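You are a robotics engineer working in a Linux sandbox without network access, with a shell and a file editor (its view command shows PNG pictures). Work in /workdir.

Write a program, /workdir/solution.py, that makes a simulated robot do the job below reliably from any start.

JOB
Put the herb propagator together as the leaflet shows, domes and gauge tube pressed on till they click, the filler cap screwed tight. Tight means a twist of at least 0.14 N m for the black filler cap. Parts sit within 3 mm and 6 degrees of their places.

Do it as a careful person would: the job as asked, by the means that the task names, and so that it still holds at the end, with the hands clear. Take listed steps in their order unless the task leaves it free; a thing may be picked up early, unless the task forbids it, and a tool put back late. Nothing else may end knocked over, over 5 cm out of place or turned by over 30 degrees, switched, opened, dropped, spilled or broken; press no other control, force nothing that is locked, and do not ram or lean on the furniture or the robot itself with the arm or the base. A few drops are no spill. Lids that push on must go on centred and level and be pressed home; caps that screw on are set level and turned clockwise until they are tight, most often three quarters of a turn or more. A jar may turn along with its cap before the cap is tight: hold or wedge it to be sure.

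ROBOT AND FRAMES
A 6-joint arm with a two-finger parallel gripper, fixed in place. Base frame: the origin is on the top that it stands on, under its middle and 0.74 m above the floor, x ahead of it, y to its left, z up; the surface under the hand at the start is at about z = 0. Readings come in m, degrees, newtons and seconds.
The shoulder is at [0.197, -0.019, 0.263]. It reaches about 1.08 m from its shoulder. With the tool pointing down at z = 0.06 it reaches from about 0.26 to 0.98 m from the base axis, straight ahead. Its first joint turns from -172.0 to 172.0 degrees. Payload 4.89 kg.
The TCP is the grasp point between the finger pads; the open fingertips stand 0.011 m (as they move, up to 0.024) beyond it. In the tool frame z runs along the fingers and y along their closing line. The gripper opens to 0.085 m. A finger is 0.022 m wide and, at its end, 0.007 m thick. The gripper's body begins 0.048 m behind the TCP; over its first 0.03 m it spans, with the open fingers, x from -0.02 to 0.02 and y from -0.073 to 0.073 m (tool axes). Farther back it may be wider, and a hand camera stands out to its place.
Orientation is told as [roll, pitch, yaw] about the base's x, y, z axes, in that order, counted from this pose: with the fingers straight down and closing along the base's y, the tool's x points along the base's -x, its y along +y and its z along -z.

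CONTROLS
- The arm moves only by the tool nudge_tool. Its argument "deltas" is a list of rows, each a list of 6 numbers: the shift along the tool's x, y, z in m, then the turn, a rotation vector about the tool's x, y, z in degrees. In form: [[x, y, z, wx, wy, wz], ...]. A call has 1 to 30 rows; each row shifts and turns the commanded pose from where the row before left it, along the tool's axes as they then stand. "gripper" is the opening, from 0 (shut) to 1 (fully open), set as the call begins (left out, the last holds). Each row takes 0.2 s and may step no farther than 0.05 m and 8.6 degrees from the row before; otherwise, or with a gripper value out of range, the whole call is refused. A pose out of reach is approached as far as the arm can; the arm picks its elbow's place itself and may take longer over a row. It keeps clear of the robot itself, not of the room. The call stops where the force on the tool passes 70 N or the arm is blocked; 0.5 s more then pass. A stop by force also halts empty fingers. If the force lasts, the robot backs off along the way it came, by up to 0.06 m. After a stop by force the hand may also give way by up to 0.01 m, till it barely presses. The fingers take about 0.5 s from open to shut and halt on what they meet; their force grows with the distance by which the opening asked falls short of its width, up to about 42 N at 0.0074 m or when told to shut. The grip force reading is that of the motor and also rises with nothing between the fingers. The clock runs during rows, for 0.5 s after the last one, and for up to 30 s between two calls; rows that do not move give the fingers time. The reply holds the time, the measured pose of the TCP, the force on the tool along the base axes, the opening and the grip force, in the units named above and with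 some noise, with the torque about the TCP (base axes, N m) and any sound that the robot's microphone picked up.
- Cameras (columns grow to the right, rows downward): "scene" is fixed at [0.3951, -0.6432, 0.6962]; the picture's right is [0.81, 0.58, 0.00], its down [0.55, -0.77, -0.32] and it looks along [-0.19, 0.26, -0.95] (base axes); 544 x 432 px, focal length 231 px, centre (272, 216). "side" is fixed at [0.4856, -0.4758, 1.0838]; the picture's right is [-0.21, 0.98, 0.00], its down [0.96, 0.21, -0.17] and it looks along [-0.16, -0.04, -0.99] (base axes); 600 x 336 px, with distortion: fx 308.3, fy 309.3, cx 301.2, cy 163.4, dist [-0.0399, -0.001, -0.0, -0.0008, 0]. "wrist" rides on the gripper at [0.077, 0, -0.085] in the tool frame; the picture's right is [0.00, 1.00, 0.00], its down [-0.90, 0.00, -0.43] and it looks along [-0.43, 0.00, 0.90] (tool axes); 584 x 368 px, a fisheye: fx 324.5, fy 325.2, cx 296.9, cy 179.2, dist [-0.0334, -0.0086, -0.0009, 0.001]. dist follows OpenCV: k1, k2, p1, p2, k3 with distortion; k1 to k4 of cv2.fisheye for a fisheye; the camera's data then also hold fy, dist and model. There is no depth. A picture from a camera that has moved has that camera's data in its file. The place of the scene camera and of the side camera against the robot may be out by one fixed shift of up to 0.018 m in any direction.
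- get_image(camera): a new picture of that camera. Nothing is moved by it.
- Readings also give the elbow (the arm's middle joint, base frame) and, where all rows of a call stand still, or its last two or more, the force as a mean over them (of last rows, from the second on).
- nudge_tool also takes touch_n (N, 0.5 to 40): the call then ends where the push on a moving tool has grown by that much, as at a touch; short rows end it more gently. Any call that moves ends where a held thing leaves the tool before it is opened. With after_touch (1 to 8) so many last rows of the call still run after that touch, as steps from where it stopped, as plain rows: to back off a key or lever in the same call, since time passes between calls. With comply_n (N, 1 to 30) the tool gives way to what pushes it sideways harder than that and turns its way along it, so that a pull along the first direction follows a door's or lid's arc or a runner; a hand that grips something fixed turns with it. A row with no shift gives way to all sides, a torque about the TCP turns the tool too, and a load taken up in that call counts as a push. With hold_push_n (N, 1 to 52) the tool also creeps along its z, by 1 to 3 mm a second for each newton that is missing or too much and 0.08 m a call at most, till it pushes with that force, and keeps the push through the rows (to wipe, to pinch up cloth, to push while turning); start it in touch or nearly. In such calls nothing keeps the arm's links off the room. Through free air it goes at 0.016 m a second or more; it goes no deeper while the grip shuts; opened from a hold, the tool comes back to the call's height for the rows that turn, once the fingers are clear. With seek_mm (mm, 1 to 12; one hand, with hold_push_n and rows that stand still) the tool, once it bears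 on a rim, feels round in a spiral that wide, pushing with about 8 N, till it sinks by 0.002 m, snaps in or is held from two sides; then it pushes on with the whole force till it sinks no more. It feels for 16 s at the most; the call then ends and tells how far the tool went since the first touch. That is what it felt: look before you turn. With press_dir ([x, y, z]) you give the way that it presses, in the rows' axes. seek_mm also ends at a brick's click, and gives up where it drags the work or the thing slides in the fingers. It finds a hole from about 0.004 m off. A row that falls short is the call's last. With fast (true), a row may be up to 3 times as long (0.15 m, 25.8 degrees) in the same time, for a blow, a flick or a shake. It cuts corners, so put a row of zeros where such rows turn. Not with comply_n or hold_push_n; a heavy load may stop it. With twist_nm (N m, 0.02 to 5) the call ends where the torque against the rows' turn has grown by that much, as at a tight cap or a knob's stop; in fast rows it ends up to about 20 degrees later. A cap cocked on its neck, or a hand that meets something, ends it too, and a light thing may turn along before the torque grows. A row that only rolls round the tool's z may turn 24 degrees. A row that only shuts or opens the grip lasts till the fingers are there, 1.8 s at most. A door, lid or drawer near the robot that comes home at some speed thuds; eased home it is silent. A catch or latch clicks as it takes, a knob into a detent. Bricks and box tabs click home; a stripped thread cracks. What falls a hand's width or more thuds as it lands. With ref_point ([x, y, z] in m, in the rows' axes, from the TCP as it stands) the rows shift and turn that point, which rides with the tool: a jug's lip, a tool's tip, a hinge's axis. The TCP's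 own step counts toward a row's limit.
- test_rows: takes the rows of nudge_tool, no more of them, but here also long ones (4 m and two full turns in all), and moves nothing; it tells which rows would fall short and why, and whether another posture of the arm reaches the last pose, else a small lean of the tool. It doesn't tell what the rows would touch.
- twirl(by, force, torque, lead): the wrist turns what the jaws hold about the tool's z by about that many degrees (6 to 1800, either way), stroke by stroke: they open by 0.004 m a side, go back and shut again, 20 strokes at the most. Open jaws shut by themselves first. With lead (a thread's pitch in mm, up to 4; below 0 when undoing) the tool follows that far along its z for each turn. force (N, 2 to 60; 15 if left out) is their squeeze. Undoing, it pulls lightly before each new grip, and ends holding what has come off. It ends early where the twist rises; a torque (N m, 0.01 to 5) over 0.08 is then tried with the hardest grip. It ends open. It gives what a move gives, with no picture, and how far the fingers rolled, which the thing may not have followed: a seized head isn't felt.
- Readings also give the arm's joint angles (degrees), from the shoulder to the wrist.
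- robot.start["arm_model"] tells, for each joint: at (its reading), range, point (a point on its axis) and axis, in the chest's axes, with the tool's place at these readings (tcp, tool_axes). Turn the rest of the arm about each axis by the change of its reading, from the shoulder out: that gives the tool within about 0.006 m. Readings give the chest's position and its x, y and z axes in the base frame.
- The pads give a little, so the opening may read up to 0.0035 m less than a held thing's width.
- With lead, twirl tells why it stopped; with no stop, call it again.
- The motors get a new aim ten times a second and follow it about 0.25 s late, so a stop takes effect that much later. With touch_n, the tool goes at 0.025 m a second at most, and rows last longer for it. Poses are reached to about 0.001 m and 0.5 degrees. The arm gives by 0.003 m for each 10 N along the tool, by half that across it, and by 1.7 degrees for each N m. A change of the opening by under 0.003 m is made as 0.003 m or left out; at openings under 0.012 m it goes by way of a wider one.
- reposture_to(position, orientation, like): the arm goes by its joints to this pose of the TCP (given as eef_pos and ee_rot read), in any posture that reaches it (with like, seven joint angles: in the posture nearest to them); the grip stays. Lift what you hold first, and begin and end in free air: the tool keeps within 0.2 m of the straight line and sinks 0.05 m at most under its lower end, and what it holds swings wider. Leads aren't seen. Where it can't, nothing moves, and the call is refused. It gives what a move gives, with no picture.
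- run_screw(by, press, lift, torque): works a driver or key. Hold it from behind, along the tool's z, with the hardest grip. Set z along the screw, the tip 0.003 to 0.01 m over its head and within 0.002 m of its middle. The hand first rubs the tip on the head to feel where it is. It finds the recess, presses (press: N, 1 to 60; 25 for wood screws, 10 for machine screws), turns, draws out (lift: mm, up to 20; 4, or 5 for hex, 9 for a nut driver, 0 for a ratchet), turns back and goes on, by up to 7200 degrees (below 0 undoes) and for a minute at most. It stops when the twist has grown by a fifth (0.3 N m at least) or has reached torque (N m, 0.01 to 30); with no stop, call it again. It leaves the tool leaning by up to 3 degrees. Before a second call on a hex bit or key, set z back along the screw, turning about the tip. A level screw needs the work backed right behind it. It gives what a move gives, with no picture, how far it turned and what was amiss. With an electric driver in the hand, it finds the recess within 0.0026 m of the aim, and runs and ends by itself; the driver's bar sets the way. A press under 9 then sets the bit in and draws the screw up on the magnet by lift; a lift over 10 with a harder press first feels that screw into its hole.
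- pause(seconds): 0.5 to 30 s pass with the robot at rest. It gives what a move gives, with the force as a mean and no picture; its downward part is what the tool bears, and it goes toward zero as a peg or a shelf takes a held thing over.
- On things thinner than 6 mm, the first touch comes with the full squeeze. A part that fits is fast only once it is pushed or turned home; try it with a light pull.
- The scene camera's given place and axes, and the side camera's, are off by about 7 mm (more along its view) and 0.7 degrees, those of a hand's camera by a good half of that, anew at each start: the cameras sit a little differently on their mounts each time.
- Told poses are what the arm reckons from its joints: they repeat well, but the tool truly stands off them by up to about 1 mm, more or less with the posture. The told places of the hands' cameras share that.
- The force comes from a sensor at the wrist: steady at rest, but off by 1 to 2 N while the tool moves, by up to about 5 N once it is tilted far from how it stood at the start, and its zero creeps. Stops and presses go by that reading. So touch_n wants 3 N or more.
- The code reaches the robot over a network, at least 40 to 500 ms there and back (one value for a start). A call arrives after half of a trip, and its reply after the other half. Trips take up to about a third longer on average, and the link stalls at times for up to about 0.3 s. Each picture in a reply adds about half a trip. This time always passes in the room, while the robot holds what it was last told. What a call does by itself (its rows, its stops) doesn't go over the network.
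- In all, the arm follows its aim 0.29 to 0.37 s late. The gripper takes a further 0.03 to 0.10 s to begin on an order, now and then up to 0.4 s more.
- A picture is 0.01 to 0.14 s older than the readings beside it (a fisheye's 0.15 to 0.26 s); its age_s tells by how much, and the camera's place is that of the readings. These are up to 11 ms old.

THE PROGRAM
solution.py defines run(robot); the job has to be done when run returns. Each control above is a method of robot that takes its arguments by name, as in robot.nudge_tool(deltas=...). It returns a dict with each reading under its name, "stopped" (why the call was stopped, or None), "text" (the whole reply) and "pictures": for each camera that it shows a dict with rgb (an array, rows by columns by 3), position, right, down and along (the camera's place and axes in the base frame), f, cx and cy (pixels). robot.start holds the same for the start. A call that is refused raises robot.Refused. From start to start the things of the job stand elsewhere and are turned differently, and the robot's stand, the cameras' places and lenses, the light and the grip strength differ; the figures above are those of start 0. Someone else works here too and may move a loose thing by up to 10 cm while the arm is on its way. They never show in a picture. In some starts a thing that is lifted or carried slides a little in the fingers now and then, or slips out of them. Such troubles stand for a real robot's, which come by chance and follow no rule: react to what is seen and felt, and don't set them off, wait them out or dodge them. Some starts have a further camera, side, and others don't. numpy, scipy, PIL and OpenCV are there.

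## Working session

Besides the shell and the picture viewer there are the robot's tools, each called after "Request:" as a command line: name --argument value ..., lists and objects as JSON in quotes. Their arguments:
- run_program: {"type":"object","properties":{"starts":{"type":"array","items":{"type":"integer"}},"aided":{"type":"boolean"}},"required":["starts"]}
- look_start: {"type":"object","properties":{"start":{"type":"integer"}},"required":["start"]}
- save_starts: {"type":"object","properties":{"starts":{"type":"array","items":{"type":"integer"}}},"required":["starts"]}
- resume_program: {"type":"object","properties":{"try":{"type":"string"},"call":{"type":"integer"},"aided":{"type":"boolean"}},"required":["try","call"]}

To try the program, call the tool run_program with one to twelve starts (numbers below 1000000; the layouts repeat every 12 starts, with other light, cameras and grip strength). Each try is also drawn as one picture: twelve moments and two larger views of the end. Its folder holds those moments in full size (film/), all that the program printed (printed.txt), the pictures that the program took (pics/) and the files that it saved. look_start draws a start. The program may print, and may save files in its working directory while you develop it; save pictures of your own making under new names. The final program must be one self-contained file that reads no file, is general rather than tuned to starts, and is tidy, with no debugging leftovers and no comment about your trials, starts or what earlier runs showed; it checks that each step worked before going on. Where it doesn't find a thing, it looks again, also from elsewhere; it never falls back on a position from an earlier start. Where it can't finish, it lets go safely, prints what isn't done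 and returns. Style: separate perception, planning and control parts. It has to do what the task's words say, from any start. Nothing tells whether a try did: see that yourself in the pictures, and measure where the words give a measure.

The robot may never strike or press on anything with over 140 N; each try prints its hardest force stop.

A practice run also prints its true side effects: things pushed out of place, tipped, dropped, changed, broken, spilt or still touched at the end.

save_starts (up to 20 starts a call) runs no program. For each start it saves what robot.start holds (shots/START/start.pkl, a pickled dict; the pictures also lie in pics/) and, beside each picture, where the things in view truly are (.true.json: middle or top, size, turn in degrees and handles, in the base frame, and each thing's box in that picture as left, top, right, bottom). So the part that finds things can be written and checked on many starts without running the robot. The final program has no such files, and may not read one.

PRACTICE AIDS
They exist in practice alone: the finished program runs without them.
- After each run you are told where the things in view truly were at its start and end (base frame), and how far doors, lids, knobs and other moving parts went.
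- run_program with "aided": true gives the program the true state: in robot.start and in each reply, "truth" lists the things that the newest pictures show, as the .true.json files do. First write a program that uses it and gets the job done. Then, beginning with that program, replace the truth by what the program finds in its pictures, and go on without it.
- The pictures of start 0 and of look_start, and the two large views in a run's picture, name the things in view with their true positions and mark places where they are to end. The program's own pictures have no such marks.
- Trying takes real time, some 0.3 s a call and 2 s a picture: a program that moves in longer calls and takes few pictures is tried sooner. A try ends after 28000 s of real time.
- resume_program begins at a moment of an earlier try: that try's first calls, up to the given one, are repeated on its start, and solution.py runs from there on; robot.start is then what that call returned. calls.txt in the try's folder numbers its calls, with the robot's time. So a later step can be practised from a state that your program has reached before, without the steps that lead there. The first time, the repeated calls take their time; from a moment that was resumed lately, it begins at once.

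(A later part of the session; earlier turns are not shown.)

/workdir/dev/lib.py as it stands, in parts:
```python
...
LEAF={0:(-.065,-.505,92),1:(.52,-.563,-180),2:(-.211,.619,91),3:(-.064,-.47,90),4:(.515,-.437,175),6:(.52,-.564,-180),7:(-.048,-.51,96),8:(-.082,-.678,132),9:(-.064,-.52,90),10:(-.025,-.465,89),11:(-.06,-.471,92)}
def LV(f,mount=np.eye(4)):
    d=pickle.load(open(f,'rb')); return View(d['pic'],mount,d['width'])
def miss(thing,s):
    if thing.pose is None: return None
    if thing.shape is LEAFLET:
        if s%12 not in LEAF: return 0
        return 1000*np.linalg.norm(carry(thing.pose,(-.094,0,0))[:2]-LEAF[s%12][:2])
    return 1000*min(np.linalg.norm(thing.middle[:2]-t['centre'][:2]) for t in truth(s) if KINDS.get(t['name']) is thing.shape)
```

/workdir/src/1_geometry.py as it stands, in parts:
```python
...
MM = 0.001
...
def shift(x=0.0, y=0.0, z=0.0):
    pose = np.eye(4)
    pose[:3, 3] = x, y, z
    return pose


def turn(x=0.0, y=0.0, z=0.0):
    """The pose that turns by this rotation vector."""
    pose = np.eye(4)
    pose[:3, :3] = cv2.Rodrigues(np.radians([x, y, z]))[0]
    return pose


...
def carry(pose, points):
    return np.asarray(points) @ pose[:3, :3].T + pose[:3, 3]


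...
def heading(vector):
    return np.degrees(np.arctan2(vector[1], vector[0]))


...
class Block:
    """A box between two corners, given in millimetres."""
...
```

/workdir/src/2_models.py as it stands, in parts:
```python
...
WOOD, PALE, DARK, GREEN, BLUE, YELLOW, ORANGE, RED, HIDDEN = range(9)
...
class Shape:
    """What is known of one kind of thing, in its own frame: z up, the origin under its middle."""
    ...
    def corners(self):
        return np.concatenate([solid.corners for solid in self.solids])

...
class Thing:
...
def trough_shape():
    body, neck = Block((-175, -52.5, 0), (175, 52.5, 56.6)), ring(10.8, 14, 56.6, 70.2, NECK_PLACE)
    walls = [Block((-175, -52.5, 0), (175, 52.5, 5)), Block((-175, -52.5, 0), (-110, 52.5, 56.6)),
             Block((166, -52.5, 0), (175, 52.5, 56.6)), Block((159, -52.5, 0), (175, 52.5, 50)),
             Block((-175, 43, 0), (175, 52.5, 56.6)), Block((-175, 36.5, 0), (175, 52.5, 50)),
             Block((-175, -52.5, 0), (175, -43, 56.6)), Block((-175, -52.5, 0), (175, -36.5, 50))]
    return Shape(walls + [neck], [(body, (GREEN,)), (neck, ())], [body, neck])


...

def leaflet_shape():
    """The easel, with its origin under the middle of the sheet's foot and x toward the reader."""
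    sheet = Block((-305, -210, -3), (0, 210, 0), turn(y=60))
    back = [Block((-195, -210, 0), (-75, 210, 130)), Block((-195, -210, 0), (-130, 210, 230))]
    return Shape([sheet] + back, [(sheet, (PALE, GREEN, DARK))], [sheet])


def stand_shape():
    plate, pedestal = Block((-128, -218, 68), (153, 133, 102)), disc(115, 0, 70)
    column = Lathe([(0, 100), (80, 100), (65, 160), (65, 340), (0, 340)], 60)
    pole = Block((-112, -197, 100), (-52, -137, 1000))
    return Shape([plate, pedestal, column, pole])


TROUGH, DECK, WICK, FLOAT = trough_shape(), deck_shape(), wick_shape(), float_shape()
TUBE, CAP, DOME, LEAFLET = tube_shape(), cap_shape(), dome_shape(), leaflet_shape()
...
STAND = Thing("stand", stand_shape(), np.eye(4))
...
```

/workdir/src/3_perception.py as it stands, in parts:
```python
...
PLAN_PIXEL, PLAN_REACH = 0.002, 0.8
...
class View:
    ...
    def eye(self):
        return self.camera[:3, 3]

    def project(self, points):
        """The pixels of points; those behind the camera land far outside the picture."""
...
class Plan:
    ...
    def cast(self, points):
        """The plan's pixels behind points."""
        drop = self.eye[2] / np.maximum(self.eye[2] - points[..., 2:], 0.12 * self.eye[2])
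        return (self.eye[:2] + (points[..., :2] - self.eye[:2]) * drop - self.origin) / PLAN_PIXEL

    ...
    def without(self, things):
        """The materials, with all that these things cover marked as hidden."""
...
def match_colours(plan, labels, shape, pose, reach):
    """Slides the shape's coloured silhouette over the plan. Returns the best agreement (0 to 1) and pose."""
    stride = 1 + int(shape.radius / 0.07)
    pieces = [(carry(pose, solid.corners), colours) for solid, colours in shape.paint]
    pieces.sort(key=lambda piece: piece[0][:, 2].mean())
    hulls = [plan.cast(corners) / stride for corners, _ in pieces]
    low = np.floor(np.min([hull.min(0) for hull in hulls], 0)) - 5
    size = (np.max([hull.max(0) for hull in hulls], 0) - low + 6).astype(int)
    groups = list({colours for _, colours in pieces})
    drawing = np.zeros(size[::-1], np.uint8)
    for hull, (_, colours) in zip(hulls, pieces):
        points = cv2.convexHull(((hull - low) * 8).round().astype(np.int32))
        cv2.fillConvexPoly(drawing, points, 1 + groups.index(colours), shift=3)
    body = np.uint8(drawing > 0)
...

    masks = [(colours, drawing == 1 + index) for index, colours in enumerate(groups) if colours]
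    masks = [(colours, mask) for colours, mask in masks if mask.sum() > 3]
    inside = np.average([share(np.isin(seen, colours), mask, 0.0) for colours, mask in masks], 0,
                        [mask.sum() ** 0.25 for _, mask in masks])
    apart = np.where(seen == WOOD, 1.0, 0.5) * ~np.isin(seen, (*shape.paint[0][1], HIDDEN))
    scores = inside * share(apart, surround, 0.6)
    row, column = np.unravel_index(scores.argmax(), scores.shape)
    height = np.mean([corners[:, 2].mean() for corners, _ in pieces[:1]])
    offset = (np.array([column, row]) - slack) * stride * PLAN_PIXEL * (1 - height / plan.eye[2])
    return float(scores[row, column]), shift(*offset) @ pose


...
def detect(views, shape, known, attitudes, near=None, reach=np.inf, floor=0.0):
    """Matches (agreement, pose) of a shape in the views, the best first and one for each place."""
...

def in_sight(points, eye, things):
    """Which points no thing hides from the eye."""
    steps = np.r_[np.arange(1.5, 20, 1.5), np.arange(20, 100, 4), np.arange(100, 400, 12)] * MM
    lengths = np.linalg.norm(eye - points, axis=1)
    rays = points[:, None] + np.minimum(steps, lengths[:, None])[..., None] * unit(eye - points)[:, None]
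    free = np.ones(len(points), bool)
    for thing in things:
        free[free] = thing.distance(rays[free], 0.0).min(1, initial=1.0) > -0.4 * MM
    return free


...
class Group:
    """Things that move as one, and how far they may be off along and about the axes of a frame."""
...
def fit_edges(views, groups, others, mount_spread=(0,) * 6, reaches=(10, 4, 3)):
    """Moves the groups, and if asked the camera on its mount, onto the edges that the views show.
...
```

```bash
cd /workdir && cat dev/t.py dev/t2.py dev/fake.py dev/mt.py dev/tab.py && python3 dev/tab.py && cat shots/0/pics/*scene.true.json | head -60
```

```text
exec(open('dev/lib.py').read())
ORDER=[('tr',TROUGH),('lf',LEAFLET),('dk',DECK),('wk',WICK),('po',POTS[ORANGE]),('py',POTS[YELLOW]),('pb',POTS[BLUE]),('fl',FLOAT),('d',DOME),('d',DOME),('d',DOME),('cap',CAP),('tu',TUBE)]
for s in map(int,sys.argv[1:]):
    vs=[LV(f'runs/012_start{s}/s{k}.pkl') for k in range(4)]; known=[STAND]; out=f'{s:2d}'; t=time.time()
    for n,sh in ORDER:
        f=detect(vs,sh,known,[turn(y=90) if sh is TUBE else np.eye(4)])
        if not f: out+=f' {n} none'; continue
        th=Thing(n,sh,f[0][1]); known.append(th)
        out+=f' {n} %02d/%02d(%d)'%(100*f[0][0],100*f[1][0] if len(f)>1 else 0,miss(th,s))
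    print(out,'%.0fs'%(time.time()-t))
exec(open('dev/lib.py').read())
u,w=np.meshgrid(np.arange(-240,240)*MM,np.arange(-330,30)*MM)
acc=np.zeros(u.shape+(9,)); rg=np.zeros(u.shape+(3,))
for s in [0,1,2,3,4,6,19,8,9,10,11]:
    x,y,h=LEAF[s%12]
    c=min((shift(x,y)@turn(z=h+k)@shift(.094) for k in (90,-90)),key=lambda p:np.linalg.norm(p[:2,3]-[t for t in truth(s) if 'trough' in t['name']][0]['centre'][:2]))
    vs=[LV(f'runs/012_start{s}/s{k}.pkl') for k in range(4)]
    lf=Thing('l',LEAFLET,c); r=fit_edges(vs,[Group([lf],c,(.006,.006,0,0,0,1))],[]); print(s,r[lf],difference(c,lf.pose)[[0,1,5]])
    P=carry(lf.pose@turn(y=60),np.stack([w,u,0*u],-1))
    for v in vs:
        lab=np.where(v.blind,HIDDEN,classify_colours(v.picture['rgb'])).astype(np.uint8); px=v.project(P).astype(np.float32)
        L=cv2.remap(lab,px,None,cv2.INTER_NEAREST,borderValue=HIDDEN); acc+=np.eye(9)[L]; rg+=cv2.remap(v.picture['rgb'],px,None,cv2.INTER_LINEAR)*(L!=HIDDEN)[...,None]
n=acc[...,:8].sum(-1)+1e-6
g=lambda a: cv2.cvtColor(np.uint8(255*a/n),cv2.COLOR_GRAY2BGR)
cv2.imwrite('dev/a.png',np.vstack([np.hstack([np.uint8(rg/n[...,None])[:,:,::-1],g(acc[...,PALE])]),np.hstack([g(acc[...,GREEN]),g(acc[...,DARK])])]))
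# runs solution.py against a kinematic stand-in, to catch slips of the pen
import sys,pickle; src=open('/workdir/solution.py').read(); exec(compile(src,'solution.py','exec'))
import os; os.makedirs('/tmp/fake',exist_ok=True); S=pickle.load(open('shots/7/start.pkl','rb')); os.chdir('/tmp/fake')
class Fake:
    start=S
    def __init__(s): s.p=Arm(s).pose; s.w=.085
    def nudge_tool(s,deltas,gripper=None,**k):
        assert 1<=len(deltas)<=30
        for r in deltas:
            assert np.linalg.norm(r[:3])<=.05 and np.linalg.norm(r[3:])<=8.6,r
            s.p=s.p@displacement(r)
        if gripper is not None: s.w=gripper*.085
        return dict(S,eef_pos=list(s.p[:3,3]),ee_rot=list(Rotation.from_matrix((s.p@TOOL_DOWN)[:3,:3]).as_euler('xyz',degrees=True)),width=s.w,text='')
    def get_image(s,camera): return dict(S,truth=[])
t=time.time(); run(Fake()); print(time.time()-t)
import sys,cv2,numpy as np
# usage: mt.py out cols scale crop(x0,y0,x1,y1 or -) files...
out,cols,sc,crop=sys.argv[1],int(sys.argv[2]),float(sys.argv[3]),sys.argv[4]
ims=[]
for f in sys.argv[5:]:
    im=cv2.imread(f)
    if crop!='-':
        x0,y0,x1,y1=map(int,crop.split(',')); im=im[y0:y1,x0:x1]
    im=cv2.resize(im,None,fx=sc,fy=sc,interpolation=cv2.INTER_CUBIC if sc>1 else cv2.INTER_AREA)
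    cv2.putText(im,f.split('/')[-1][:-4],(3,14),0,0.5,(0,0,255),1); ims.append(im)
h=max(i.shape[0] for i in ims); w=max(i.shape[1] for i in ims)
ims=[np.pad(i,((0,h-i.shape[0]),(0,w-i.shape[1]),(0,0))) for i in ims]
while len(ims)%cols: ims.append(np.zeros_like(ims[0]))
cv2.imwrite(out,np.vstack([np.hstack(ims[i:i+cols]) for i in range(0,len(ims),cols)]))
import json,glob
for s in range(12):
    T={}
    for f in glob.glob(f'shots/{s}/pics/*.true.json'):
        for t in json.load(open(f))['things']:
            T[(t['name'],tuple(t['centre']))]=t
    print('start',s)
    for k in sorted(T):
        t=T[k]; c=t['centre']
        import math
        print('  %-26s %s %s yaw %s tilt %s z %s r=%.2f'%(t['name'],c,t['size'],t['yaw'],t['tilt'],t['foot_top_z'],math.hypot(c[0]-0.06,c[1])), {a:b for a,b in t.items() if a not in('name','centre','size','yaw','tilt','foot_top_z','box')} or '')
start 0
  black filler cap           [0.32, -0.159, 0.008] [0.036, 0.036, 0.016] yaw 34.0 tilt 0 z [0.0, 0.016] r=0.30 
  blue mint pot              [0.462, -0.504, 0.033] [0.056, 0.056, 0.066] yaw -136.0 tilt 0 z [0.0, 0.066] r=0.64 
  clear dome                 [0.195, -0.145, 0.031] [0.056, 0.056, 0.062] yaw 65.0 tilt 0 z [0.0, 0.062] r=0.20 
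  clear dome                 [0.262, -0.253, 0.031] [0.056, 0.056, 0.062] yaw -21.0 tilt 0 z [0.0, 0.062] r=0.32 
  clear dome                 [0.455, -0.356, 0.031] [0.056, 0.056, 0.062] yaw -132.0 tilt 0 z [0.0, 0.062] r=0.53 
  clear gauge tube           [0.156, -0.321, 0.013] [0.025, 0.025, 0.05] yaw 154.0 tilt 90 z [0.0, 0.025] r=0.34 
  cream pot deck             [0.117, -0.559, 0.01] [0.274, 0.085, 0.019] yaw 90.0 tilt 0 z [0.0, 0.019] r=0.56 
  felt wick bar              [0.228, -0.814, 0.009] [0.19, 0.034, 0.018] yaw 167.0 tilt 0 z [0.0, 0.019] r=0.83 
  green herb trough          [0.265, -0.516, 0.035] [0.35, 0.105, 0.07] yaw 87.0 tilt 0 z [0.0, 0.07] r=0.56 
  herb propagator leaflet    [-0.065, -0.505, 0.133] [0.42, 0.193, 0.265] yaw 92.0 tilt 0 z [0.0, 0.265] r=0.52 
  orange basil pot           [0.008, -0.771, 0.033] [0.056, 0.056, 0.066] yaw 15.0 tilt 0 z [0.0, 0.066] r=0.77 
  red float                  [0.124, -0.383, 0.034] [0.03, 0.03, 0.068] yaw 24.0 tilt 0 z [0.0, 0.068] r=0.39 
  yellow thyme pot           [0.285, -0.979, 0.033] [0.056, 0.056, 0.066] yaw 28.0 tilt 0 z [0.0, 0.066] r=1.00 
start 1
  black filler cap           [0.328, -0.137, 0.008] [0.036, 0.036, 0.016] yaw -74.0 tilt 0 z [0.0, 0.016] r=0.30 
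  blue mint pot              [0.808, -0.243, 0.033] [0.056, 0.056, 0.066] yaw -23.0 tilt 0 z [0.0, 0.066] r=0.79 
  clear dome                 [0.176, -0.371, 0.031] [0.056, 0.056, 0.062] yaw 80.0 tilt 0 z [0.0, 0.062] r=0.39 
  clear dome                 [0.204, -0.202, 0.031] [0.056, 0.056, 0.062] yaw -34.0 tilt 0 z [0.0, 0.062] r=0.25 
  clear dome                 [0.303, -0.215, 0.031] [0.056, 0.056, 0.062] yaw 91.0 tilt 0 z [0.0, 0.062] r=0.32 
  clear gauge tube           [0.342, -0.333, 0.013] [0.025, 0.025, 0.05] yaw -75.0 tilt 90 z [0.0, 0.025] r=0.44 
  cream pot deck             [0.594, -0.361, 0.01] [0.274, 0.085, 0.019] yaw -9.0 tilt 0 z [0.0, 0.019] r=0.64 
  felt wick bar              [0.874, -0.411, 0.009] [0.19, 0.034, 0.018] yaw -84.0 tilt 0 z [0.0, 0.019] r=0.91 
  green herb trough          [0.569, -0.219, 0.035] [0.35, 0.105, 0.07] yaw 179.0 tilt 0 z [0.0, 0.07] r=0.55 
  orange basil pot           [0.736, 0.019, 0.033] [0.056, 0.056, 0.066] yaw 166.0 tilt 0 z [0.0, 0.066] r=0.68 
  red float                  [0.247, -0.036, 0.034] [0.03, 0.03, 0.068] yaw 143.0 tilt 0 z [0.0, 0.068] r=0.19 
  yellow thyme pot           [0.583, -0.036, 0.033] [0.056, 0.056, 0.066] yaw 55.0 tilt 0 z [0.0, 0.066] r=0.52 
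start 2
  black filler cap           [0.277, 0.777, 0.008] [0.036, 0.036, 0.016] yaw -114.0 tilt 0 z [0.0, 0.016] r=0.81 
  blue mint pot              [0.314, 0.408, 0.033] [0.056, 0.056, 0.066] yaw 93.0 tilt 0 z [0.0, 0.066] r=0.48 
  clear dome                 [0.012, 0.804, 0.031] [0.056, 0.056, 0.062] yaw 168.0 tilt 0 z [0.0, 0.062] r=0.81 
  clear dome                 [0.248, 0.696, 0.031] [0.056, 0.056, 0.062] yaw 177.0 tilt 0 z [0.0, 0.062] r=0.72 
  clear dome                 [0.3, 0.601, 0.031] [0.056, 0.056, 0.062] yaw 100.0 tilt 0 z [0.0, 0.062] r=0.65 
  clear gauge tube           [0.092, 0.945, 0.013] [0.025, 0.025, 0.05] yaw -1.0 tilt 90 z [0.0, 0.025] r=0.95 
  cream pot deck             [0.006, 0.531, 0.01] [0.274, 0.085, 0.019] yaw 80.0 tilt 0 z [0.0, 0.019] r=0.53 
  felt wick bar              [-0.041, 0.275, 0.009] [0.19, 0.034, 0.018] yaw 102.0 tilt 0 z [0.0, 0.019] r=0.29 
  green herb trough          [0.145, 0.555, 0.035] [0.35, 0.105, 0.07] yaw 88.0 tilt 0 z [0.0, 0.07] r=0.56 
  orange basil pot           [0.183, 0.298, 0.033] [0.056, 0.056, 0.066] yaw 104.0 tilt 0 z [0.0, 0.066] r=0.32 
  red float                  [0.093, 0.773, 0.034] [0.03, 0.03, 0.068] yaw 158.0 tilt 0 z [0.0, 0.068] r=0.77 
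  yellow thyme pot           [0.247, 0.161, 0.033] [0.056, 0.056, 0.066] yaw -100.0 tilt 0 z [0.0, 0.066] r=0.25 
start 3
  black filler cap           [0.244, -0.323, 0.008] [0.036, 0.036, 0.016] yaw 35.0 tilt 0 z [0.0, 0.016] r=0.37 
  blue mint pot              [0.311, -0.604, 0.033] [0.056, 0.056, 0.066] yaw 123.0 tilt 0 z [0.0, 0.066] r=0.65 
  clear dome                 [0.3, -0.073, 0.031] [0.056, 0.056, 0.062] yaw 144.0 tilt 0 z [0.0, 0.062] r=0.25 
  clear dome                 [0.382, -0.306, 0.031] [0.056, 0.056, 0.062] yaw 120.0 tilt 0 z [0.0, 0.062] r=0.44 
  clear dome                 [0.482, -0.321, 0.031] [0.056, 0.056, 0.062] yaw -126.0 tilt 0 z [0.0, 0.062] r=0.53 
  clear gauge tube           [0.283, -0.183, 0.013] [0.025, 0.025, 0.05] yaw -6.0 tilt 90 z [0.0, 0.025] r=0.29 
  cream pot deck             [0.133, -0.387, 0.01] [0.274, 0.085, 0.019] yaw -83.0 tilt 0 z [0.0, 0.019] r=0.39 
  felt wick bar              [0.276, -0.853, 0.009] [0.19, 0.034, 0.018] yaw -163.0 tilt 0 z [0.0, 0.019] r=0.88 
  green herb trough          [0.395, -0.462, 0.035] [0.35, 0.105, 0.07] yaw 172.0 tilt 0 z [0.0, 0.07] r=0.57 
  herb propagator leaflet    [-0.064, -0.47, 0.133] [0.42, 0.193, 0.265] yaw 90.0 tilt 0 z [0.0, 0.265] r=0.49 
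  orange basil pot           [0.154, -0.707, 0.033] [0.056, 0.056, 0.066] yaw -4.0 tilt 0 z [0.0, 0.066] r=0.71 
  red float                  [0.342, -0.167, 0.034] [0.03, 0.03, 0.068] yaw -95.0 tilt 0 z [0.0, 0.068] r=0.33 
  yellow thyme pot           [0.376, -0.715, 0.033] [0.056, 0.056, 0.066] yaw -101.0 tilt 0 z [0.0, 0.066] r=0.78 
start 4
  black filler cap           [0.229, -0.025, 0.008] [0.036, 0.036, 0.016] yaw 28.0 tilt 0 z [0.0, 0.016] r=0.17 
  blue mint pot              [0.642, 0.07, 0.033] [0.056, 0.056, 0.066] yaw -4.0 tilt 0 z [0.0, 0.066] r=0.59 
  clear dome                 [0.075, -0.251, 0.031] [0.056, 0.056, 0.062] yaw 74.0 tilt 0 z [0.0, 0.062] r=0.25 
  clear dome                 [0.355, 0.049, 0.031] [0.056, 0.056, 0.062] yaw -123.0 tilt 0 z [0.0, 0.062] r=0.30 
  clear dome                 [0.571, -0.026, 0.031] [0.056, 0.056, 0.062] yaw -86.0 tilt 0 z [0.0, 0.062] r=0.51 
  clear gauge tube           [0.162, -0.142, 0.013] [0.025, 0.025, 0.05] yaw 97.0 tilt 90 z [0.0, 0.025] r=0.17 
  cream pot deck             [0.521, -0.258, 0.01] [0.274, 0.085, 0.019] yaw 179.0 tilt 0 z [0.0, 0.019] r=0.53 
  felt wick bar              [0.86, -0.349, 0.009] [0.19, 0.034, 0.018] yaw 143.0 tilt 0 z [0.0, 0.019] r=0.87 
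  green herb trough          [0.551, -0.137, 0.035] [0.35, 0.105, 0.07] yaw -179.0 tilt 0 z [0.0, 0.07] r=0.51 
  orange basil pot           [0.787, -0.177, 0.033] [0.056, 0.056, 0.066] yaw 57.0 tilt 0 z [0.0, 0.066] r=0.75 
  red float                  [0.282, -0.131, 0.034] [0.03, 0.03, 0.068] yaw -116.0 tilt 0 z [0.0, 0.068] r=0.26 
  yellow thyme pot           [0.934, -0.074, 0.033] [0.056, 0.056, 0.066] yaw -123.0 tilt 0 z [0.0, 0.066] r=0.88 
start 5
  black filler cap           [0.237, -0.404, 0.008] [0.036, 0.036, 0.016] yaw -18.0 tilt 0 z [0.0, 0.016] r=0.44 
  blue mint pot              [0.247, -0.879, 0.033] [0.056, 0.056, 0.066] yaw -38.0 tilt 0 z [0.0, 0.066] r=0.90 
  clear dome                 [0.146, -0.289, 0.031] [0.056, 0.056, 0.062] yaw -43.0 tilt 0 z [0.0, 0.062] r=0.30 
  clear dome                 [0.429, -0.326, 0.031] [0.056, 0.056, 0.062] yaw 107.0 tilt 0 z [0.0, 0.062] r=0.49 
  clear dome                 [0.446, -0.415, 0.031] [0.056, 0.056, 0.062] yaw -172.0 tilt 0 z [0.0, 0.062] r=0.57 
  clear gauge tube           [0.49, -0.135, 0.013] [0.025, 0.025, 0.05] yaw 23.0 tilt 90 z [0.0, 0.025] r=0.45 
  cream pot deck             [0.127, -0.522, 0.01] [0.274, 0.085, 0.019] yaw -103.0 tilt 0 z [0.0, 0.019] r=0.53 
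  felt wick bar              [0.058, -0.869, 0.009] [0.19, 0.034, 0.018] yaw 38.0 tilt 0 z [0.0, 0.019] r=0.87 
  green herb trough          [0.4, -0.625, 0.035] [0.35, 0.105, 0.07] yaw 148.0 tilt 0 z [0.0, 0.07] r=0.71 
  orange basil pot           [0.347, -0.818, 0.033] [0.056, 0.056, 0.066] yaw -28.0 tilt 0 z [0.0, 0.066] r=0.87 
  red float                  [0.348, -0.427, 0.034] [0.03, 0.03, 0.068] yaw -82.0 tilt 0 z [0.0, 0.068] r=0.52 
  yellow thyme pot           [0.459, -0.928, 0.033] [0.056, 0.056, 0.066] yaw 46.0 tilt 0 z [0.0, 0.066] r=1.01 
start 6
  black filler cap           [0.201, -0.122, 0.008] [0.036, 0.036, 0.016] yaw -73.0 tilt 0 z [0.0, 0.016] r=0.19 
  blue mint pot              [0.897, -0.207, 0.033] [0.056, 0.056, 0.066] yaw 112.0 tilt 0 z [0.0, 0.066] r=0.86 
  clear dome                 [0.142, -0.276, 0.031] [0.056, 0.056, 0.062] yaw -44.0 tilt 0 z [0.0, 0.062] r=0.29 
  clear dome                 [0.24, -0.297, 0.031] [0.056, 0.056, 0.062] yaw -153.0 tilt 0 z [0.0, 0.062] r=0.35 
  clear dome                 [0.284, -0.104, 0.031] [0.056, 0.056, 0.062] yaw 15.0 tilt 0 z [0.0, 0.062] r=0.25 
  clear gauge tube           [0.38, -0.301, 0.013] [0.025, 0.025, 0.05] yaw 74.0 tilt 90 z [0.0, 0.025] r=0.44 
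  cream pot deck             [0.572, -0.34, 0.01] [0.274, 0.085, 0.019] yaw -170.0 tilt 0 z [0.0, 0.019] r=0.61 
  felt wick bar              [0.778, -0.499, 0.009] [0.19, 0.034, 0.018] yaw 82.0 tilt 0 z [0.0, 0.019] r=0.87 
  green herb trough          [0.548, -0.108, 0.035] [0.35, 0.105, 0.07] yaw -152.0 tilt 0 z [0.0, 0.07] r=0.50 
  herb propagator leaflet    [0.52, -0.564, 0.133] [0.42, 0.193, 0.265] yaw -180.0 tilt 0 z [0.0, 0.265] r=0.73 
  orange basil pot           [0.921, -0.357, 0.033] [0.056, 0.056, 0.066] yaw 12.0 tilt 0 z [0.0, 0.066] r=0.93 
  red float                  [0.3, -0.383, 0.034] [0.03, 0.03, 0.068] yaw -127.0 tilt 0 z [0.0, 0.068] r=0.45 
  yellow thyme pot           [0.778, -0.105, 0.033] [0.056, 0.056, 0.066] yaw 14.0 tilt 0 z [0.0, 0.066] r=0.73 
start 7
  black filler cap           [0.109, -0.306, 0.008] [0.036, 0.036, 0.016] yaw 169.0 tilt 0 z [0.0, 0.016] r=0.31 
  blue mint pot              [0.418, -0.852, 0.033] [0.056, 0.056, 0.066] yaw -3.0 tilt 0 z [0.0, 0.066] r=0.92 
  clear dome                 [0.185, -0.171, 0.031] [0.056, 0.056, 0.062] yaw 118.0 tilt 0 z [0.0, 0.062] r=0.21 
  clear dome                 [0.293, -0.247, 0.031] [0.056, 0.056, 0.062] yaw -136.0 tilt 0 z [0.0, 0.062] r=0.34 
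  clear dome                 [0.437, -0.393, 0.031] [0.056, 0.056, 0.062] yaw -146.0 tilt 0 z [0.0, 0.062] r=0.54 
  clear gauge tube           [0.524, -0.408, 0.013] [0.025, 0.025, 0.05] yaw -104.0 tilt 90 z [0.0, 0.025] r=0.62 
  cream pot deck             [0.14, -0.52, 0.01] [0.274, 0.085, 0.019] yaw 90.0 tilt 0 z [0.0, 0.019] r=0.53 
  felt wick bar              [0.053, -0.847, 0.009] [0.19, 0.034, 0.018] yaw -61.0 tilt 0 z [0.0, 0.019] r=0.85 
  green herb trough          [0.259, -0.523, 0.035] [0.35, 0.105, 0.07] yaw 91.0 tilt 0 z [0.0, 0.07] r=0.56 
  herb propagator leaflet    [-0.048, -0.51, 0.133] [0.42, 0.193, 0.265] yaw 96.0 tilt 0 z [0.0, 0.265] r=0.52 
  orange basil pot           [0.368, -0.585, 0.033] [0.056, 0.056, 0.066] yaw 84.0 tilt 0 z [0.0, 0.066] r=0.66 
  red float                  [0.2, -0.296, 0.034] [0.03, 0.03, 0.068] yaw -106.0 tilt 0 z [0.0, 0.068] r=0.33 
  yellow thyme pot           [0.168, -0.86, 0.033] [0.056, 0.056, 0.066] yaw 111.0 tilt 0 z [0.0, 0.066] r=0.87 
start 8
  black filler cap           [-0.047, -0.316, 0.008] [0.036, 0.036, 0.016] yaw 166.0 tilt 0 z [0.0, 0.016] r=0.33 
  blue mint pot              [0.499, -0.606, 0.033] [0.056, 0.056, 0.066] yaw 159.0 tilt 0 z [0.0, 0.066] r=0.75 
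  clear dome                 [-0.142, -0.274, 0.031] [0.056, 0.056, 0.062] yaw -43.0 tilt 0 z [0.0, 0.062] r=0.34 
  clear dome                 [0.038, -0.346, 0.031] [0.056, 0.056, 0.062] yaw -152.0 tilt 0 z [0.0, 0.062] r=0.35 
  clear dome                 [0.296, -0.39, 0.031] [0.056, 0.056, 0.062] yaw -135.0 tilt 0 z [0.0, 0.062] r=0.46 
  clear gauge tube           [-0.053, -0.461, 0.013] [0.025, 0.025, 0.05] yaw -92.0 tilt 90 z [0.0, 0.025] r=0.47 
  cream pot deck             [0.102, -0.605, 0.01] [0.274, 0.085, 0.019] yaw 129.0 tilt 0 z [0.0, 0.019] r=0.61 
  felt wick bar              [0.36, -0.844, 0.009] [0.19, 0.034, 0.018] yaw 98.0 tilt 0 z [0.0, 0.019] r=0.90 
  green herb trough          [0.215, -0.536, 0.035] [0.35, 0.105, 0.07] yaw 136.0 tilt 0 z [0.0, 0.07] r=0.56 
  orange basil pot           [0.415, -0.456, 0.033] [0.056, 0.056, 0.066] yaw -106.0 tilt 0 z [0.0, 0.066] r=0.58 
  red float                  [0.198, -0.279, 0.034] [0.03, 0.03, 0.068] yaw 39.0 tilt 0 z [0.0, 0.068] r=0.31 
  yellow thyme pot           [0.415, -0.723, 0.033] [0.056, 0.056, 0.066] yaw -28.0 tilt 0 z [0.0, 0.066] r=0.81 
start 9
  black filler cap           [0.303, -0.227, 0.008] [0.036, 0.036, 0.016] yaw 175.0 tilt 0 z [0.0, 0.016] r=0.33 
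  blue mint pot              [0.288, -0.762, 0.033] [0.056, 0.056, 0.066] yaw -110.0 tilt 0 z [0.0, 0.066] r=0.80 
  clear dome                 [0.143, -0.386, 0.031] [0.056, 0.056, 0.062] yaw -14.0 tilt 0 z [0.0, 0.062] r=0.39 
  clear dome                 [0.403, -0.382, 0.031] [0.056, 0.056, 0.062] yaw -104.0 tilt 0 z [0.0, 0.062] r=0.51 
  clear dome                 [0.424, -0.278, 0.031] [0.056, 0.056, 0.062] yaw 111.0 tilt 0 z [0.0, 0.062] r=0.46 
  clear gauge tube           [0.257, -0.06, 0.013] [0.025, 0.025, 0.05] yaw 94.0 tilt 90 z [0.0, 0.025] r=0.21 
  cream pot deck             [0.163, -0.594, 0.01] [0.274, 0.085, 0.019] yaw 91.0 tilt 0 z [0.0, 0.019] r=0.60 
  felt wick bar              [0.048, -0.813, 0.009] [0.19, 0.034, 0.018] yaw -167.0 tilt 0 z [0.0, 0.019] r=0.81 
  green herb trough          [0.285, -0.52, 0.035] [0.35, 0.105, 0.07] yaw 90.0 tilt 0 z [0.0, 0.07] r=0.57 
  orange basil pot           [0.425, -0.513, 0.033] [0.056, 0.056, 0.066] yaw 91.0 tilt 0 z [0.0, 0.066] r=0.63 
  red float                  [0.173, -0.3, 0.034] [0.03, 0.03, 0.068] yaw -130.0 tilt 0 z [0.0, 0.068] r=0.32 
  yellow thyme pot           [0.44, -0.632, 0.033] [0.056, 0.056, 0.066] yaw -140.0 tilt 0 z [0.0, 0.066] r=0.74 
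start 10
  black filler cap           [0.288, -0.374, 0.008] [0.036, 0.036, 0.016] yaw -149.0 tilt 0 z [0.0, 0.016] r=0.44 
  blue mint pot              [0.41, -0.753, 0.033] [0.056, 0.056, 0.066] yaw -2.0 tilt 0 z [0.0, 0.066] r=0.83 
  clear dome                 [0.199, -0.123, 0.031] [0.056, 0.056, 0.062] yaw -135.0 tilt 0 z [0.0, 0.062] r=0.19 
  clear dome                 [0.413, -0.083, 0.031] [0.056, 0.056, 0.062] yaw 77.0 tilt 0 z [0.0, 0.062] r=0.36 
  clear dome                 [0.437, -0.398, 0.031] [0.056, 0.056, 0.062] yaw -164.0 tilt 0 z [0.0, 0.062] r=0.55 
  clear gauge tube           [0.362, -0.288, 0.013] [0.025, 0.025, 0.05] yaw 179.0 tilt 90 z [0.0, 0.025] r=0.42 
  cream pot deck             [0.143, -0.46, 0.01] [0.274, 0.085, 0.019] yaw 89.0 tilt 0 z [0.0, 0.019] r=0.47 
  felt wick bar              [0.154, -0.771, 0.009] [0.19, 0.034, 0.018] yaw 86.0 tilt 0 z [0.0, 0.019] r=0.78 
  green herb trough          [0.385, -0.563, 0.035] [0.35, 0.105, 0.07] yaw 20.0 tilt 0 z [0.0, 0.07] r=0.65 
  herb propagator leaflet    [-0.025, -0.465, 0.133] [0.42, 0.193, 0.265] yaw 89.0 tilt 0 z [0.0, 0.265] r=0.47 
  orange basil pot           [0.282, -0.732, 0.033] [0.056, 0.056, 0.066] yaw 152.0 tilt 0 z [0.0, 0.066] r=0.76 
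  red float                  [0.242, -0.28, 0.034] [0.03, 0.03, 0.068] yaw -169.0 tilt 0 z [0.0, 0.068] r=0.33 
  yellow thyme pot           [0.32, -0.873, 0.033] [0.056, 0.056, 0.066] yaw 3.0 tilt 0 z [0.0, 0.066] r=0.91 
start 11
  black filler cap           [0.165, -0.282, 0.008] [0.036, 0.036, 0.016] yaw 48.0 tilt 0 z [0.0, 0.016] r=0.30 
  blue mint pot              [0.243, -0.76, 0.033] [0.056, 0.056, 0.066] yaw -128.0 tilt 0 z [0.0, 0.066] r=0.78 
  clear dome                 [0.239, -0.294, 0.031] [0.056, 0.056, 0.062] yaw -88.0 tilt 0 z [0.0, 0.062] r=0.34 
  clear dome                 [0.338, -0.133, 0.031] [0.056, 0.056, 0.062] yaw 143.0 tilt 0 z [0.0, 0.062] r=0.31 
  clear dome                 [0.344, -0.223, 0.031] [0.056, 0.056, 0.062] yaw -3.0 tilt 0 z [0.0, 0.062] r=0.36 
  clear gauge tube           [0.178, -0.161, 0.013] [0.025, 0.025, 0.05] yaw 62.0 tilt 90 z [0.0, 0.025] r=0.20 
  cream pot deck             [0.195, -0.532, 0.01] [0.274, 0.085, 0.019] yaw 97.0 tilt 0 z [0.0, 0.019] r=0.55 
  felt wick bar              [0.047, -0.821, 0.009] [0.19, 0.034, 0.018] yaw 180.0 tilt 0 z [0.0, 0.019] r=0.82 
  green herb trough          [0.324, -0.514, 0.035] [0.35, 0.105, 0.07] yaw 91.0 tilt 0 z [0.0, 0.07] r=0.58 
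  herb propagator leaflet    [-0.06, -0.471, 0.133] [0.42, 0.193, 0.265] yaw 92.0 tilt 0 z [0.0, 0.265] r=0.49 
  orange basil pot           [0.507, -0.641, 0.033] [0.056, 0.056, 0.066] yaw 24.0 tilt 0 z [0.0, 0.066] r=0.78 
  red float                  [0.414, -0.26, 0.034] [0.03, 0.03, 0.068] yaw 14.0 tilt 0 z [0.0, 0.068] r=0.44 
  yellow thyme pot           [0.417, -0.827, 0.033] [0.056, 0.056, 0.066] yaw -127.0 tilt 0 z [0.0, 0.066] r=0.90 
{"time_s": 0.0, "things": [{"name": "green herb trough", "centre": [0.265, -0.516, 0.035], "size": [0.35, 0.105, 0.07], "yaw": 87.0, "tilt": 0, "foot_top_z": [0.0, 0.07], "box": [206, 175, 307, 285]}, {"name": "felt wick bar", "centre": [0.228, -0.814, 0.009], "size": [0.19, 0.034, 0.018], "yaw": 167.0, "tilt": 0, "foot_top_z": [0.0, 0.019], "box": [163, 275, 212, 337]}, {"name": "red float", "centre": [0.124, -0.383, 0.034], "size": [0.03, 0.03, 0.068], "yaw": 24.0, "tilt": 0, "foot_top_z": [0.0, 0.068], "box": [245, 166, 254, 181]}, {"name": "cream pot deck", "centre": [0.117, -0.559, 0.01], "size": [0.274, 0.085, 0.019], "yaw": 90.0, "tilt": 0, "foot_top_z": [0.0, 0.019], "box": [177, 178, 251, 257]}, {"name": "orange basil pot", "centre": [0.008, -0.771, 0.033], "size": [0.056, 0.056, 0.066], "yaw": 15.0, "tilt": 0, "foot_top_z": [0.0, 0.066], "box": [126, 235, 151, 255]}, {"name": "yellow thyme pot", "centre": [0.285, -0.979, 0.033], "size": [0.056, 0.056, 0.066], "yaw": 28.0, "tilt": 0, "foot_top_z": [0.0, 0.066], "box": [141, 364, 169, 393]}, {"name": "blue mint pot", "centre": [0.462, -0.504, 0.033], "size": [0.056, 0.056, 0.066], "yaw": -136.0, "tilt": 0, "foot_top_z": [0.0, 0.066], "box": [307, 251, 327, 272]}, {"name": "clear dome", "centre": [0.195, -0.145, 0.031], "size": [0.056, 0.056, 0.062], "yaw": 65.0, "tilt": 0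, "foot_top_z": [0.0, 0.062], "box": [297, 127, 314, 146]}, {"name": "clear dome", "centre": [0.455, -0.356, 0.031], "size": [0.056, 0.056, 0.062], "yaw": -132.0, "tilt": 0, "foot_top_z": [0.0, 0.062], "box": [329, 213, 348, 232]}, {"name": "clear dome", "centre": [0.262, -0.253, 0.031], "size": [0.056, 0.056, 0.062], "yaw": -21.0, "tilt": 0, "foot_top_z": [0.0, 0.062], "box": [296, 158, 313, 177]}, {"name": "clear gauge tube", "centre": [0.156, -0.321, 0.013], "size": [0.025, 0.025, 0.05], "yaw": 154.0, "tilt": 90, "foot_top_z": [0.0, 0.025], "box": [264, 159, 273, 175]}, {"name": "black filler cap", "centre": [0.32, -0.159, 0.008], "size": [0.036, 0.036, 0.016], "yaw": 34.0, "tilt": 0, "foot_top_z": [0.0, 0.016], "box": [327, 153, 338, 164]}, {"name": "herb propagator leaflet", "centre": [-0.065, -0.505, 0.133], "size": [0.42, 0.193, 0.265], "yaw": 92.0, "tilt": 0, "foot_top_z": [0.0, 0.265], "box": [61, 58, 243, 238]}]}
```

View /workdir/start0/pics/000_scene.png

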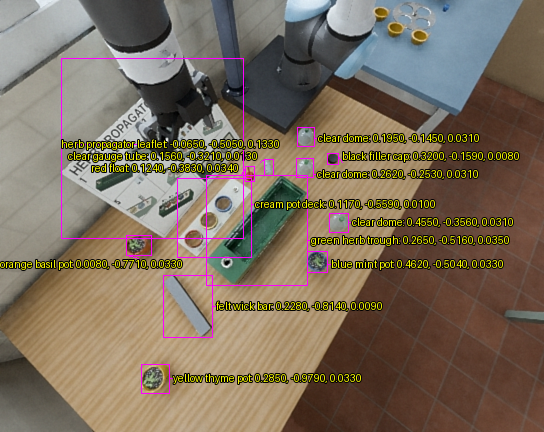

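```bash
cd /workdir && cat > dev/t3.py <<'E'
exec(open('dev/lib.py').read())
ims=[]
for s in [0,1,2,3,4,5,6,19,8,9,10,11]:
    best=None
    for k in range(4):
        v=LV(f'runs/012_start{s}/s{k}.pkl')
        x,y,h=LEAF.get(s%12,(-.05,-.5,90))
        p=v.project(np.array([[x,y,.1]]))[0]; d=np.linalg.norm((p-(292,184))/(292,184))
        if best is None or d<best[0]: best=(d,v)
    v=best[1]
    ims.append(cv2.resize(v.picture['rgb'][:,:,::-1],None,fx=.7,fy=.7,interpolation=cv2.INTER_AREA))
cv2.imwrite('dev/a.png',np.vstack([np.hstack(ims[i:i+4]) for i in range(0,12,4)]))
E
python3 dev/t3.py
```

```text
(no output)
```

View /workdir/dev/a.png

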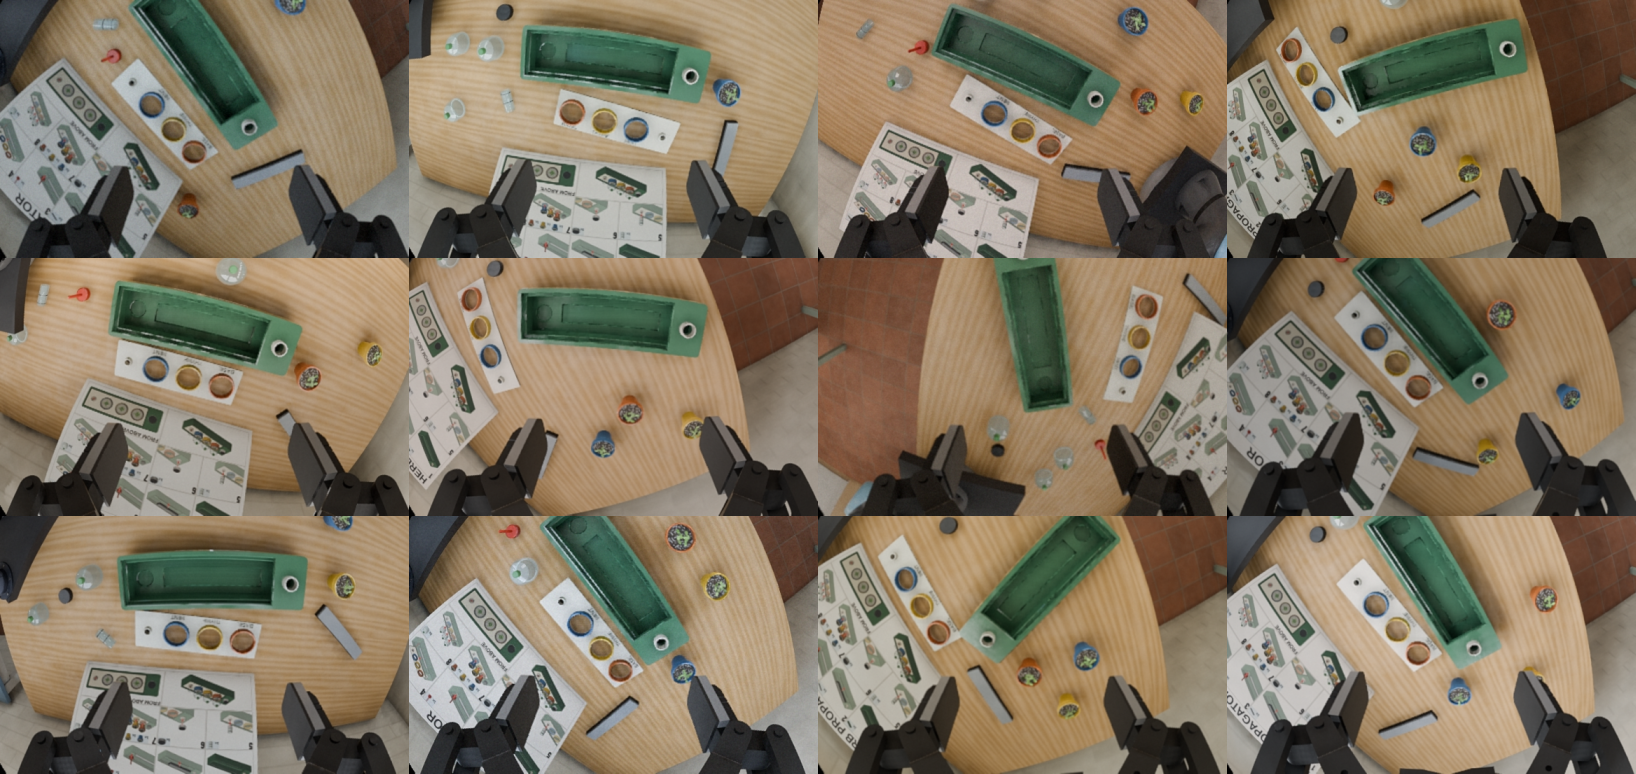

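```bash
cd /workdir && python3 - <<'E'
s=open('src/2_models.py').read()
old=s[s.index("def leaflet_shape():"):s.index("def stand_shape():")]
new='''def leaflet_shape():
    """The easel, with its origin under the middle of the sheet's foot and x toward the reader."""
    slope = turn(y=60)
    sheet = Block((-305, -210, -3), (0, 210, 0), slope)
    back = [Block((-195, -210, 0), (-75, 210, 130)), Block((-195, -210, 0), (-130, 210, 230))]
    paint = [(Block((-9, -55, 0), (9, 55, 1), slope @ shift(-45 * MM, -102 * MM) @ turn(z=-19)), (GREEN,)),
             (Block((-70, 10, 0), (-24, 40, 1), slope), (GREEN,)),
             (Block((-85, -210, -1), (-16, 210, 0), slope @ shift(z=-1 * MM) @ turn(y=-1)), (PALE, GREEN, DARK)),
             (Block((-16, -210, -1), (0, 210, 0), slope), (PALE,)),
             (Block((-305, -210, -1), (-85, 210, 0), slope), ())]
    return Shape([sheet] + back, paint, [sheet])


'''
s=s.replace(old,new).replace("(175, 52.5, 50)","(175, 52.5, 46)").replace("(175, -36.5, 50)","(175, -36.5, 46)")
open('src/2_models.py','w').write(s)
s=open('src/3_perception.py').read()
s=s.replace("    pieces.sort(key=lambda piece: piece[0][:, 2].mean())\n","    height = pieces[0][0][:, 2].mean()\n    pieces.sort(key=lambda piece: piece[0][:, 2].min())\n")
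s=s.replace("    height = np.mean([corners[:, 2].mean() for corners, _ in pieces[:1]])\n","")
open('src/3_perception.py','w').write(s)
E
sed -i 's/slope @ shift(z=-1 \* MM) @ turn(y=-1))/slope)/' src/2_models.py
grep -n "46)" src/2_models.py; (python3 dev/t.py 0 1 2 3 4 5 > /tmp/a.txt & python3 dev/t.py 6 19 8 9 10 11 > /tmp/b.txt; wait); cat /tmp/a.txt /tmp/b.txt
```

```text
76:             Block((166, -52.5, 0), (175, 52.5, 56.6)), Block((159, -52.5, 0), (175, 52.5, 46)),
77:             Block((-175, 43, 0), (175, 52.5, 56.6)), Block((-175, 36.5, 0), (175, 52.5, 46)),
78:             Block((-175, -52.5, 0), (175, -43, 56.6)), Block((-175, -52.5, 0), (175, -36.5, 46))]
 6 tr 85/00(8) lf 58/41(179) dk 52/20(6) wk 44/38(5) po 69/25(14) py 67/00(6) pb 70/00(3) fl 81/00(12) d 87/83(8) d 83/81(9) d 81/31(13) cap 70/22(8) tu 80/55(5) 16sTraceback (most recent call last):
  File "/workdir/dev/t.py", line 6, in <module>
    f=detect(vs,sh,known,[turn(y=90) if sh is TUBE else np.eye(4)])
  File "/workdir/src/3_perception.py", line 227, in detect
    score, pose = match_turned(plan, labels, shape, attitude, spot, 0.75 * shape.radius, floor)
                  ~~~~~~~~~~~~^^^^^^^^^^^^^^^^^^^^^^^^^^^^^^^^^^^^^^^^^^^^^^^^^^^^^^^^^^^^^^^^^
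  File "/workdir/src/3_perception.py", line 191, in match_turned
    best = max((match_colours(plan, labels, shape, pose, 0.15 * shape.radius) for pose in turned),
               key=lambda match: match[0])
  File "/workdir/src/3_perception.py", line 191, in <genexpr>
    best = max((match_colours(plan, labels, shape, pose, 0.15 * shape.radius) for pose in turned),
                ~~~~~~~~~~~~~^^^^^^^^^^^^^^^^^^^^^^^^^^^^^^^^^^^^^^^^^^^^^^^^
  File "/workdir/src/3_perception.py", line 172, in match_colours
    inside = np.average([share(np.isin(seen, colours), mask, 0.0) for colours, mask in masks], 0,
                        [mask.sum() ** 0.25 for _, mask in masks])
    raise ZeroDivisionError(
        "Weights sum to zero, can't be normalized")
ZeroDivisionError: Weights sum to zero, can't be normalized
Traceback (most recent call last):
  File "/workdir/dev/t.py", line 6, in <module>
    f=detect(vs,sh,known,[turn(y=90) if sh is TUBE else np.eye(4)])
  File "/workdir/src/3_perception.py", line 227, in detect
    score, pose = match_turned(plan, labels, shape, attitude, spot, 0.75 * shape.radius, floor)
                  ~~~~~~~~~~~~^^^^^^^^^^^^^^^^^^^^^^^^^^^^^^^^^^^^^^^^^^^^^^^^^^^^^^^^^^^^^^^^^
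  File "/workdir/src/3_perception.py", line 186, in match_turned
    best = max((match_colours(plan, labels, shape, shape.resting(turn(z=angle) @ attitude, *place, floor), reach)
  File "/workdir/src/3_perception.py", line 186, in <genexpr>
    best = max((match_colours(plan, labels, shape, shape.resting(turn(z=angle) @ attitude, *place, floor), reach)
                ~~~~~~~~~~~~~^^^^^^^^^^^^^^^^^^^^^^^^^^^^^^^^^^^^^^^^^^^^^^^^^^^^^^^^^^^^^^^^^^^^^^^^^^^^^^^^^^^^
  File "/workdir/src/3_perception.py", line 172, in match_colours
    inside = np.average([share(np.isin(seen, colours), mask, 0.0) for colours, mask in masks], 0,
ZeroDivisionError: Weights sum to zero, can't be normalized
```

```bash
cd /workdir && python3 - <<'E'
s=open('src/2_models.py').read()
old=s[s.index("def leaflet_shape():"):s.index("def stand_shape():")]
new='''def leaflet_shape():
    """The easel, with its origin under the middle of the sheet's foot and x toward the reader."""
    sheet = Block((-305, -210, -3), (0, 210, 0), turn(y=60))
    back = [Block((-195, -210, 0), (-75, 210, 130)), Block((-195, -210, 0), (-130, 210, 230))]
    return Shape([sheet] + back, [(sheet, ())], [sheet])


def leaflet_marks():
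    """Points on and round the sheet's lower end, with the materials that show there."""
    def on_sheet(places):
        return carry(turn(y=60), [(-up * MM, along * MM, 0) for up, along in places])

    width = range(-200, 201, 20)
    return [(on_sheet(product((10,), width)), (PALE,)),
            (on_sheet(product((30, 60, 90, 120), width)), (PALE, GREEN, DARK)),
            (on_sheet([(65, -160), (55, -130), (35, -75), (25, -45), *product((30, 47, 64), (14, 36))]), (GREEN,)),
            (np.array([(0.01, along * MM, 0) for along in width]), (WOOD,)),
            (on_sheet(product((5, 15, 25, 35), (-222, 222))), (WOOD,))]


'''
s=s.replace(old,new)
open('src/2_models.py','w').write(s)
s=open('src/3_perception.py').read()
s=s.replace("pieces.sort(key=lambda piece: piece[0][:, 2].min())","pieces.sort(key=lambda piece: piece[0][:, 2].mean())")
s=s.replace('''def in_sight(''','''def detect_leaflet(views, known):
    """The best match (agreement, pose) of the easel, whose foot is a straight pale edge on the wood."""
    sights, poses = [(view.plan, view.plan.without(known)) for view in views], [np.eye(4)]
    for plan, labels in sights:
        border = np.uint8(labels == PALE) & cv2.dilate(np.uint8(labels == WOOD), np.ones((5, 5)))
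        lines = cv2.HoughLinesP(border, 1, np.radians(0.5), 50, minLineLength=50, maxLineGap=10)
        for ends in () if lines is None else plan.origin + PLAN_PIXEL * lines.reshape(-1, 2, 2):
            for side in (90, -90):
                foot = shift(*ends.mean(0)) @ turn(z=heading(ends[1] - ends[0]) + side)
                poses += [foot @ shift(y=along) for along in np.arange(-0.17, 0.17, 0.008)]
    poses, scores = np.array(poses), 1.0
    for marks, colours in leaflet_marks():
        points = np.einsum("pij,mj->pmi", poses[:, :3, :3], marks) + poses[:, None, :3, 3]
        seen = np.hstack([cv2.remap(labels, np.float32(plan.cast(points)), None, cv2.INTER_NEAREST,
                                    borderValue=HIDDEN) for plan, labels in sights])
        scores = scores * (np.isin(seen, colours).sum(1) + 0.1 * len(marks)) / ((seen != HIDDEN).sum(1) + 0.4 * len(marks))
    return scores.max() ** 0.5, poses[scores.argmax()]


def in_sight(''')
open('src/3_perception.py','w').write(s)
E
cat > dev/t4.py <<'E'
exec(open('dev/lib.py').read())
for s in [0,1,2,3,4,5,6,19,8,9,10,11]:
    vs=[LV(f'runs/012_start{s}/s{k}.pkl') for k in range(4)]
    tr=Thing('t',TROUGH,detect(vs,TROUGH,[STAND],[np.eye(4)])[0][1]); t=time.time()
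    a,p=detect_leaflet(vs,[STAND,tr]); lf=Thing('l',LEAFLET,p); m=miss(lf,s); t=time.time()-t
    r=fit_edges(vs,[Group([lf],p,(.006,.01,0,0,0,1.5))],[tr])
    print(s,'%.2f'%a,round(m),round(miss(lf,s)),r[lf],round(heading(lf.pose[:3,0]),1),LEAF.get(s%12),'%.1f'%t)
E
python3 dev/t4.py
```

```text
0 0.70 5 6 (317, np.float64(0.637223974763407)) 1.8 (-0.065, -0.505, 92) 0.2
1 0.62 5 6 (244, np.float64(0.7418032786885246)) 89.5 (0.52, -0.563, -180) 0.3
2 0.69 2 8 (293, np.float64(0.6552901023890785)) 0.3 (-0.211, 0.619, 91) 0.2
3 0.65 6 10 (172, np.float64(0.8372093023255814)) -0.1 (-0.064, -0.47, 90) 0.2
4 0.67 6 5 (275, np.float64(0.52)) 85.1 (0.515, -0.437, 175) 0.2
5 0.70 0 0 (207, np.float64(0.8115942028985508)) -0.5 None 0.2
6 0.52 6 8 (172, np.float64(0.48255813953488375)) 89.5 (0.52, -0.564, -180) 0.3
19 0.66 6 11 (332, np.float64(0.5692771084337349)) 5.9 (-0.048, -0.51, 96) 0.3
8 0.66 4 3 (249, np.float64(0.9196787148594378)) 41.5 (-0.082, -0.678, 132) 0.3
9 0.74 6 4 (316, np.float64(0.509493670886076)) 0.7 (-0.064, -0.52, 90) 0.3
10 0.69 5 4 (206, np.float64(0.7087378640776699)) -1.4 (-0.025, -0.465, 89) 0.2
11 0.68 7 11 (235, np.float64(0.6468085106382979)) 2.0 (-0.06, -0.471, 92) 0.2
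```

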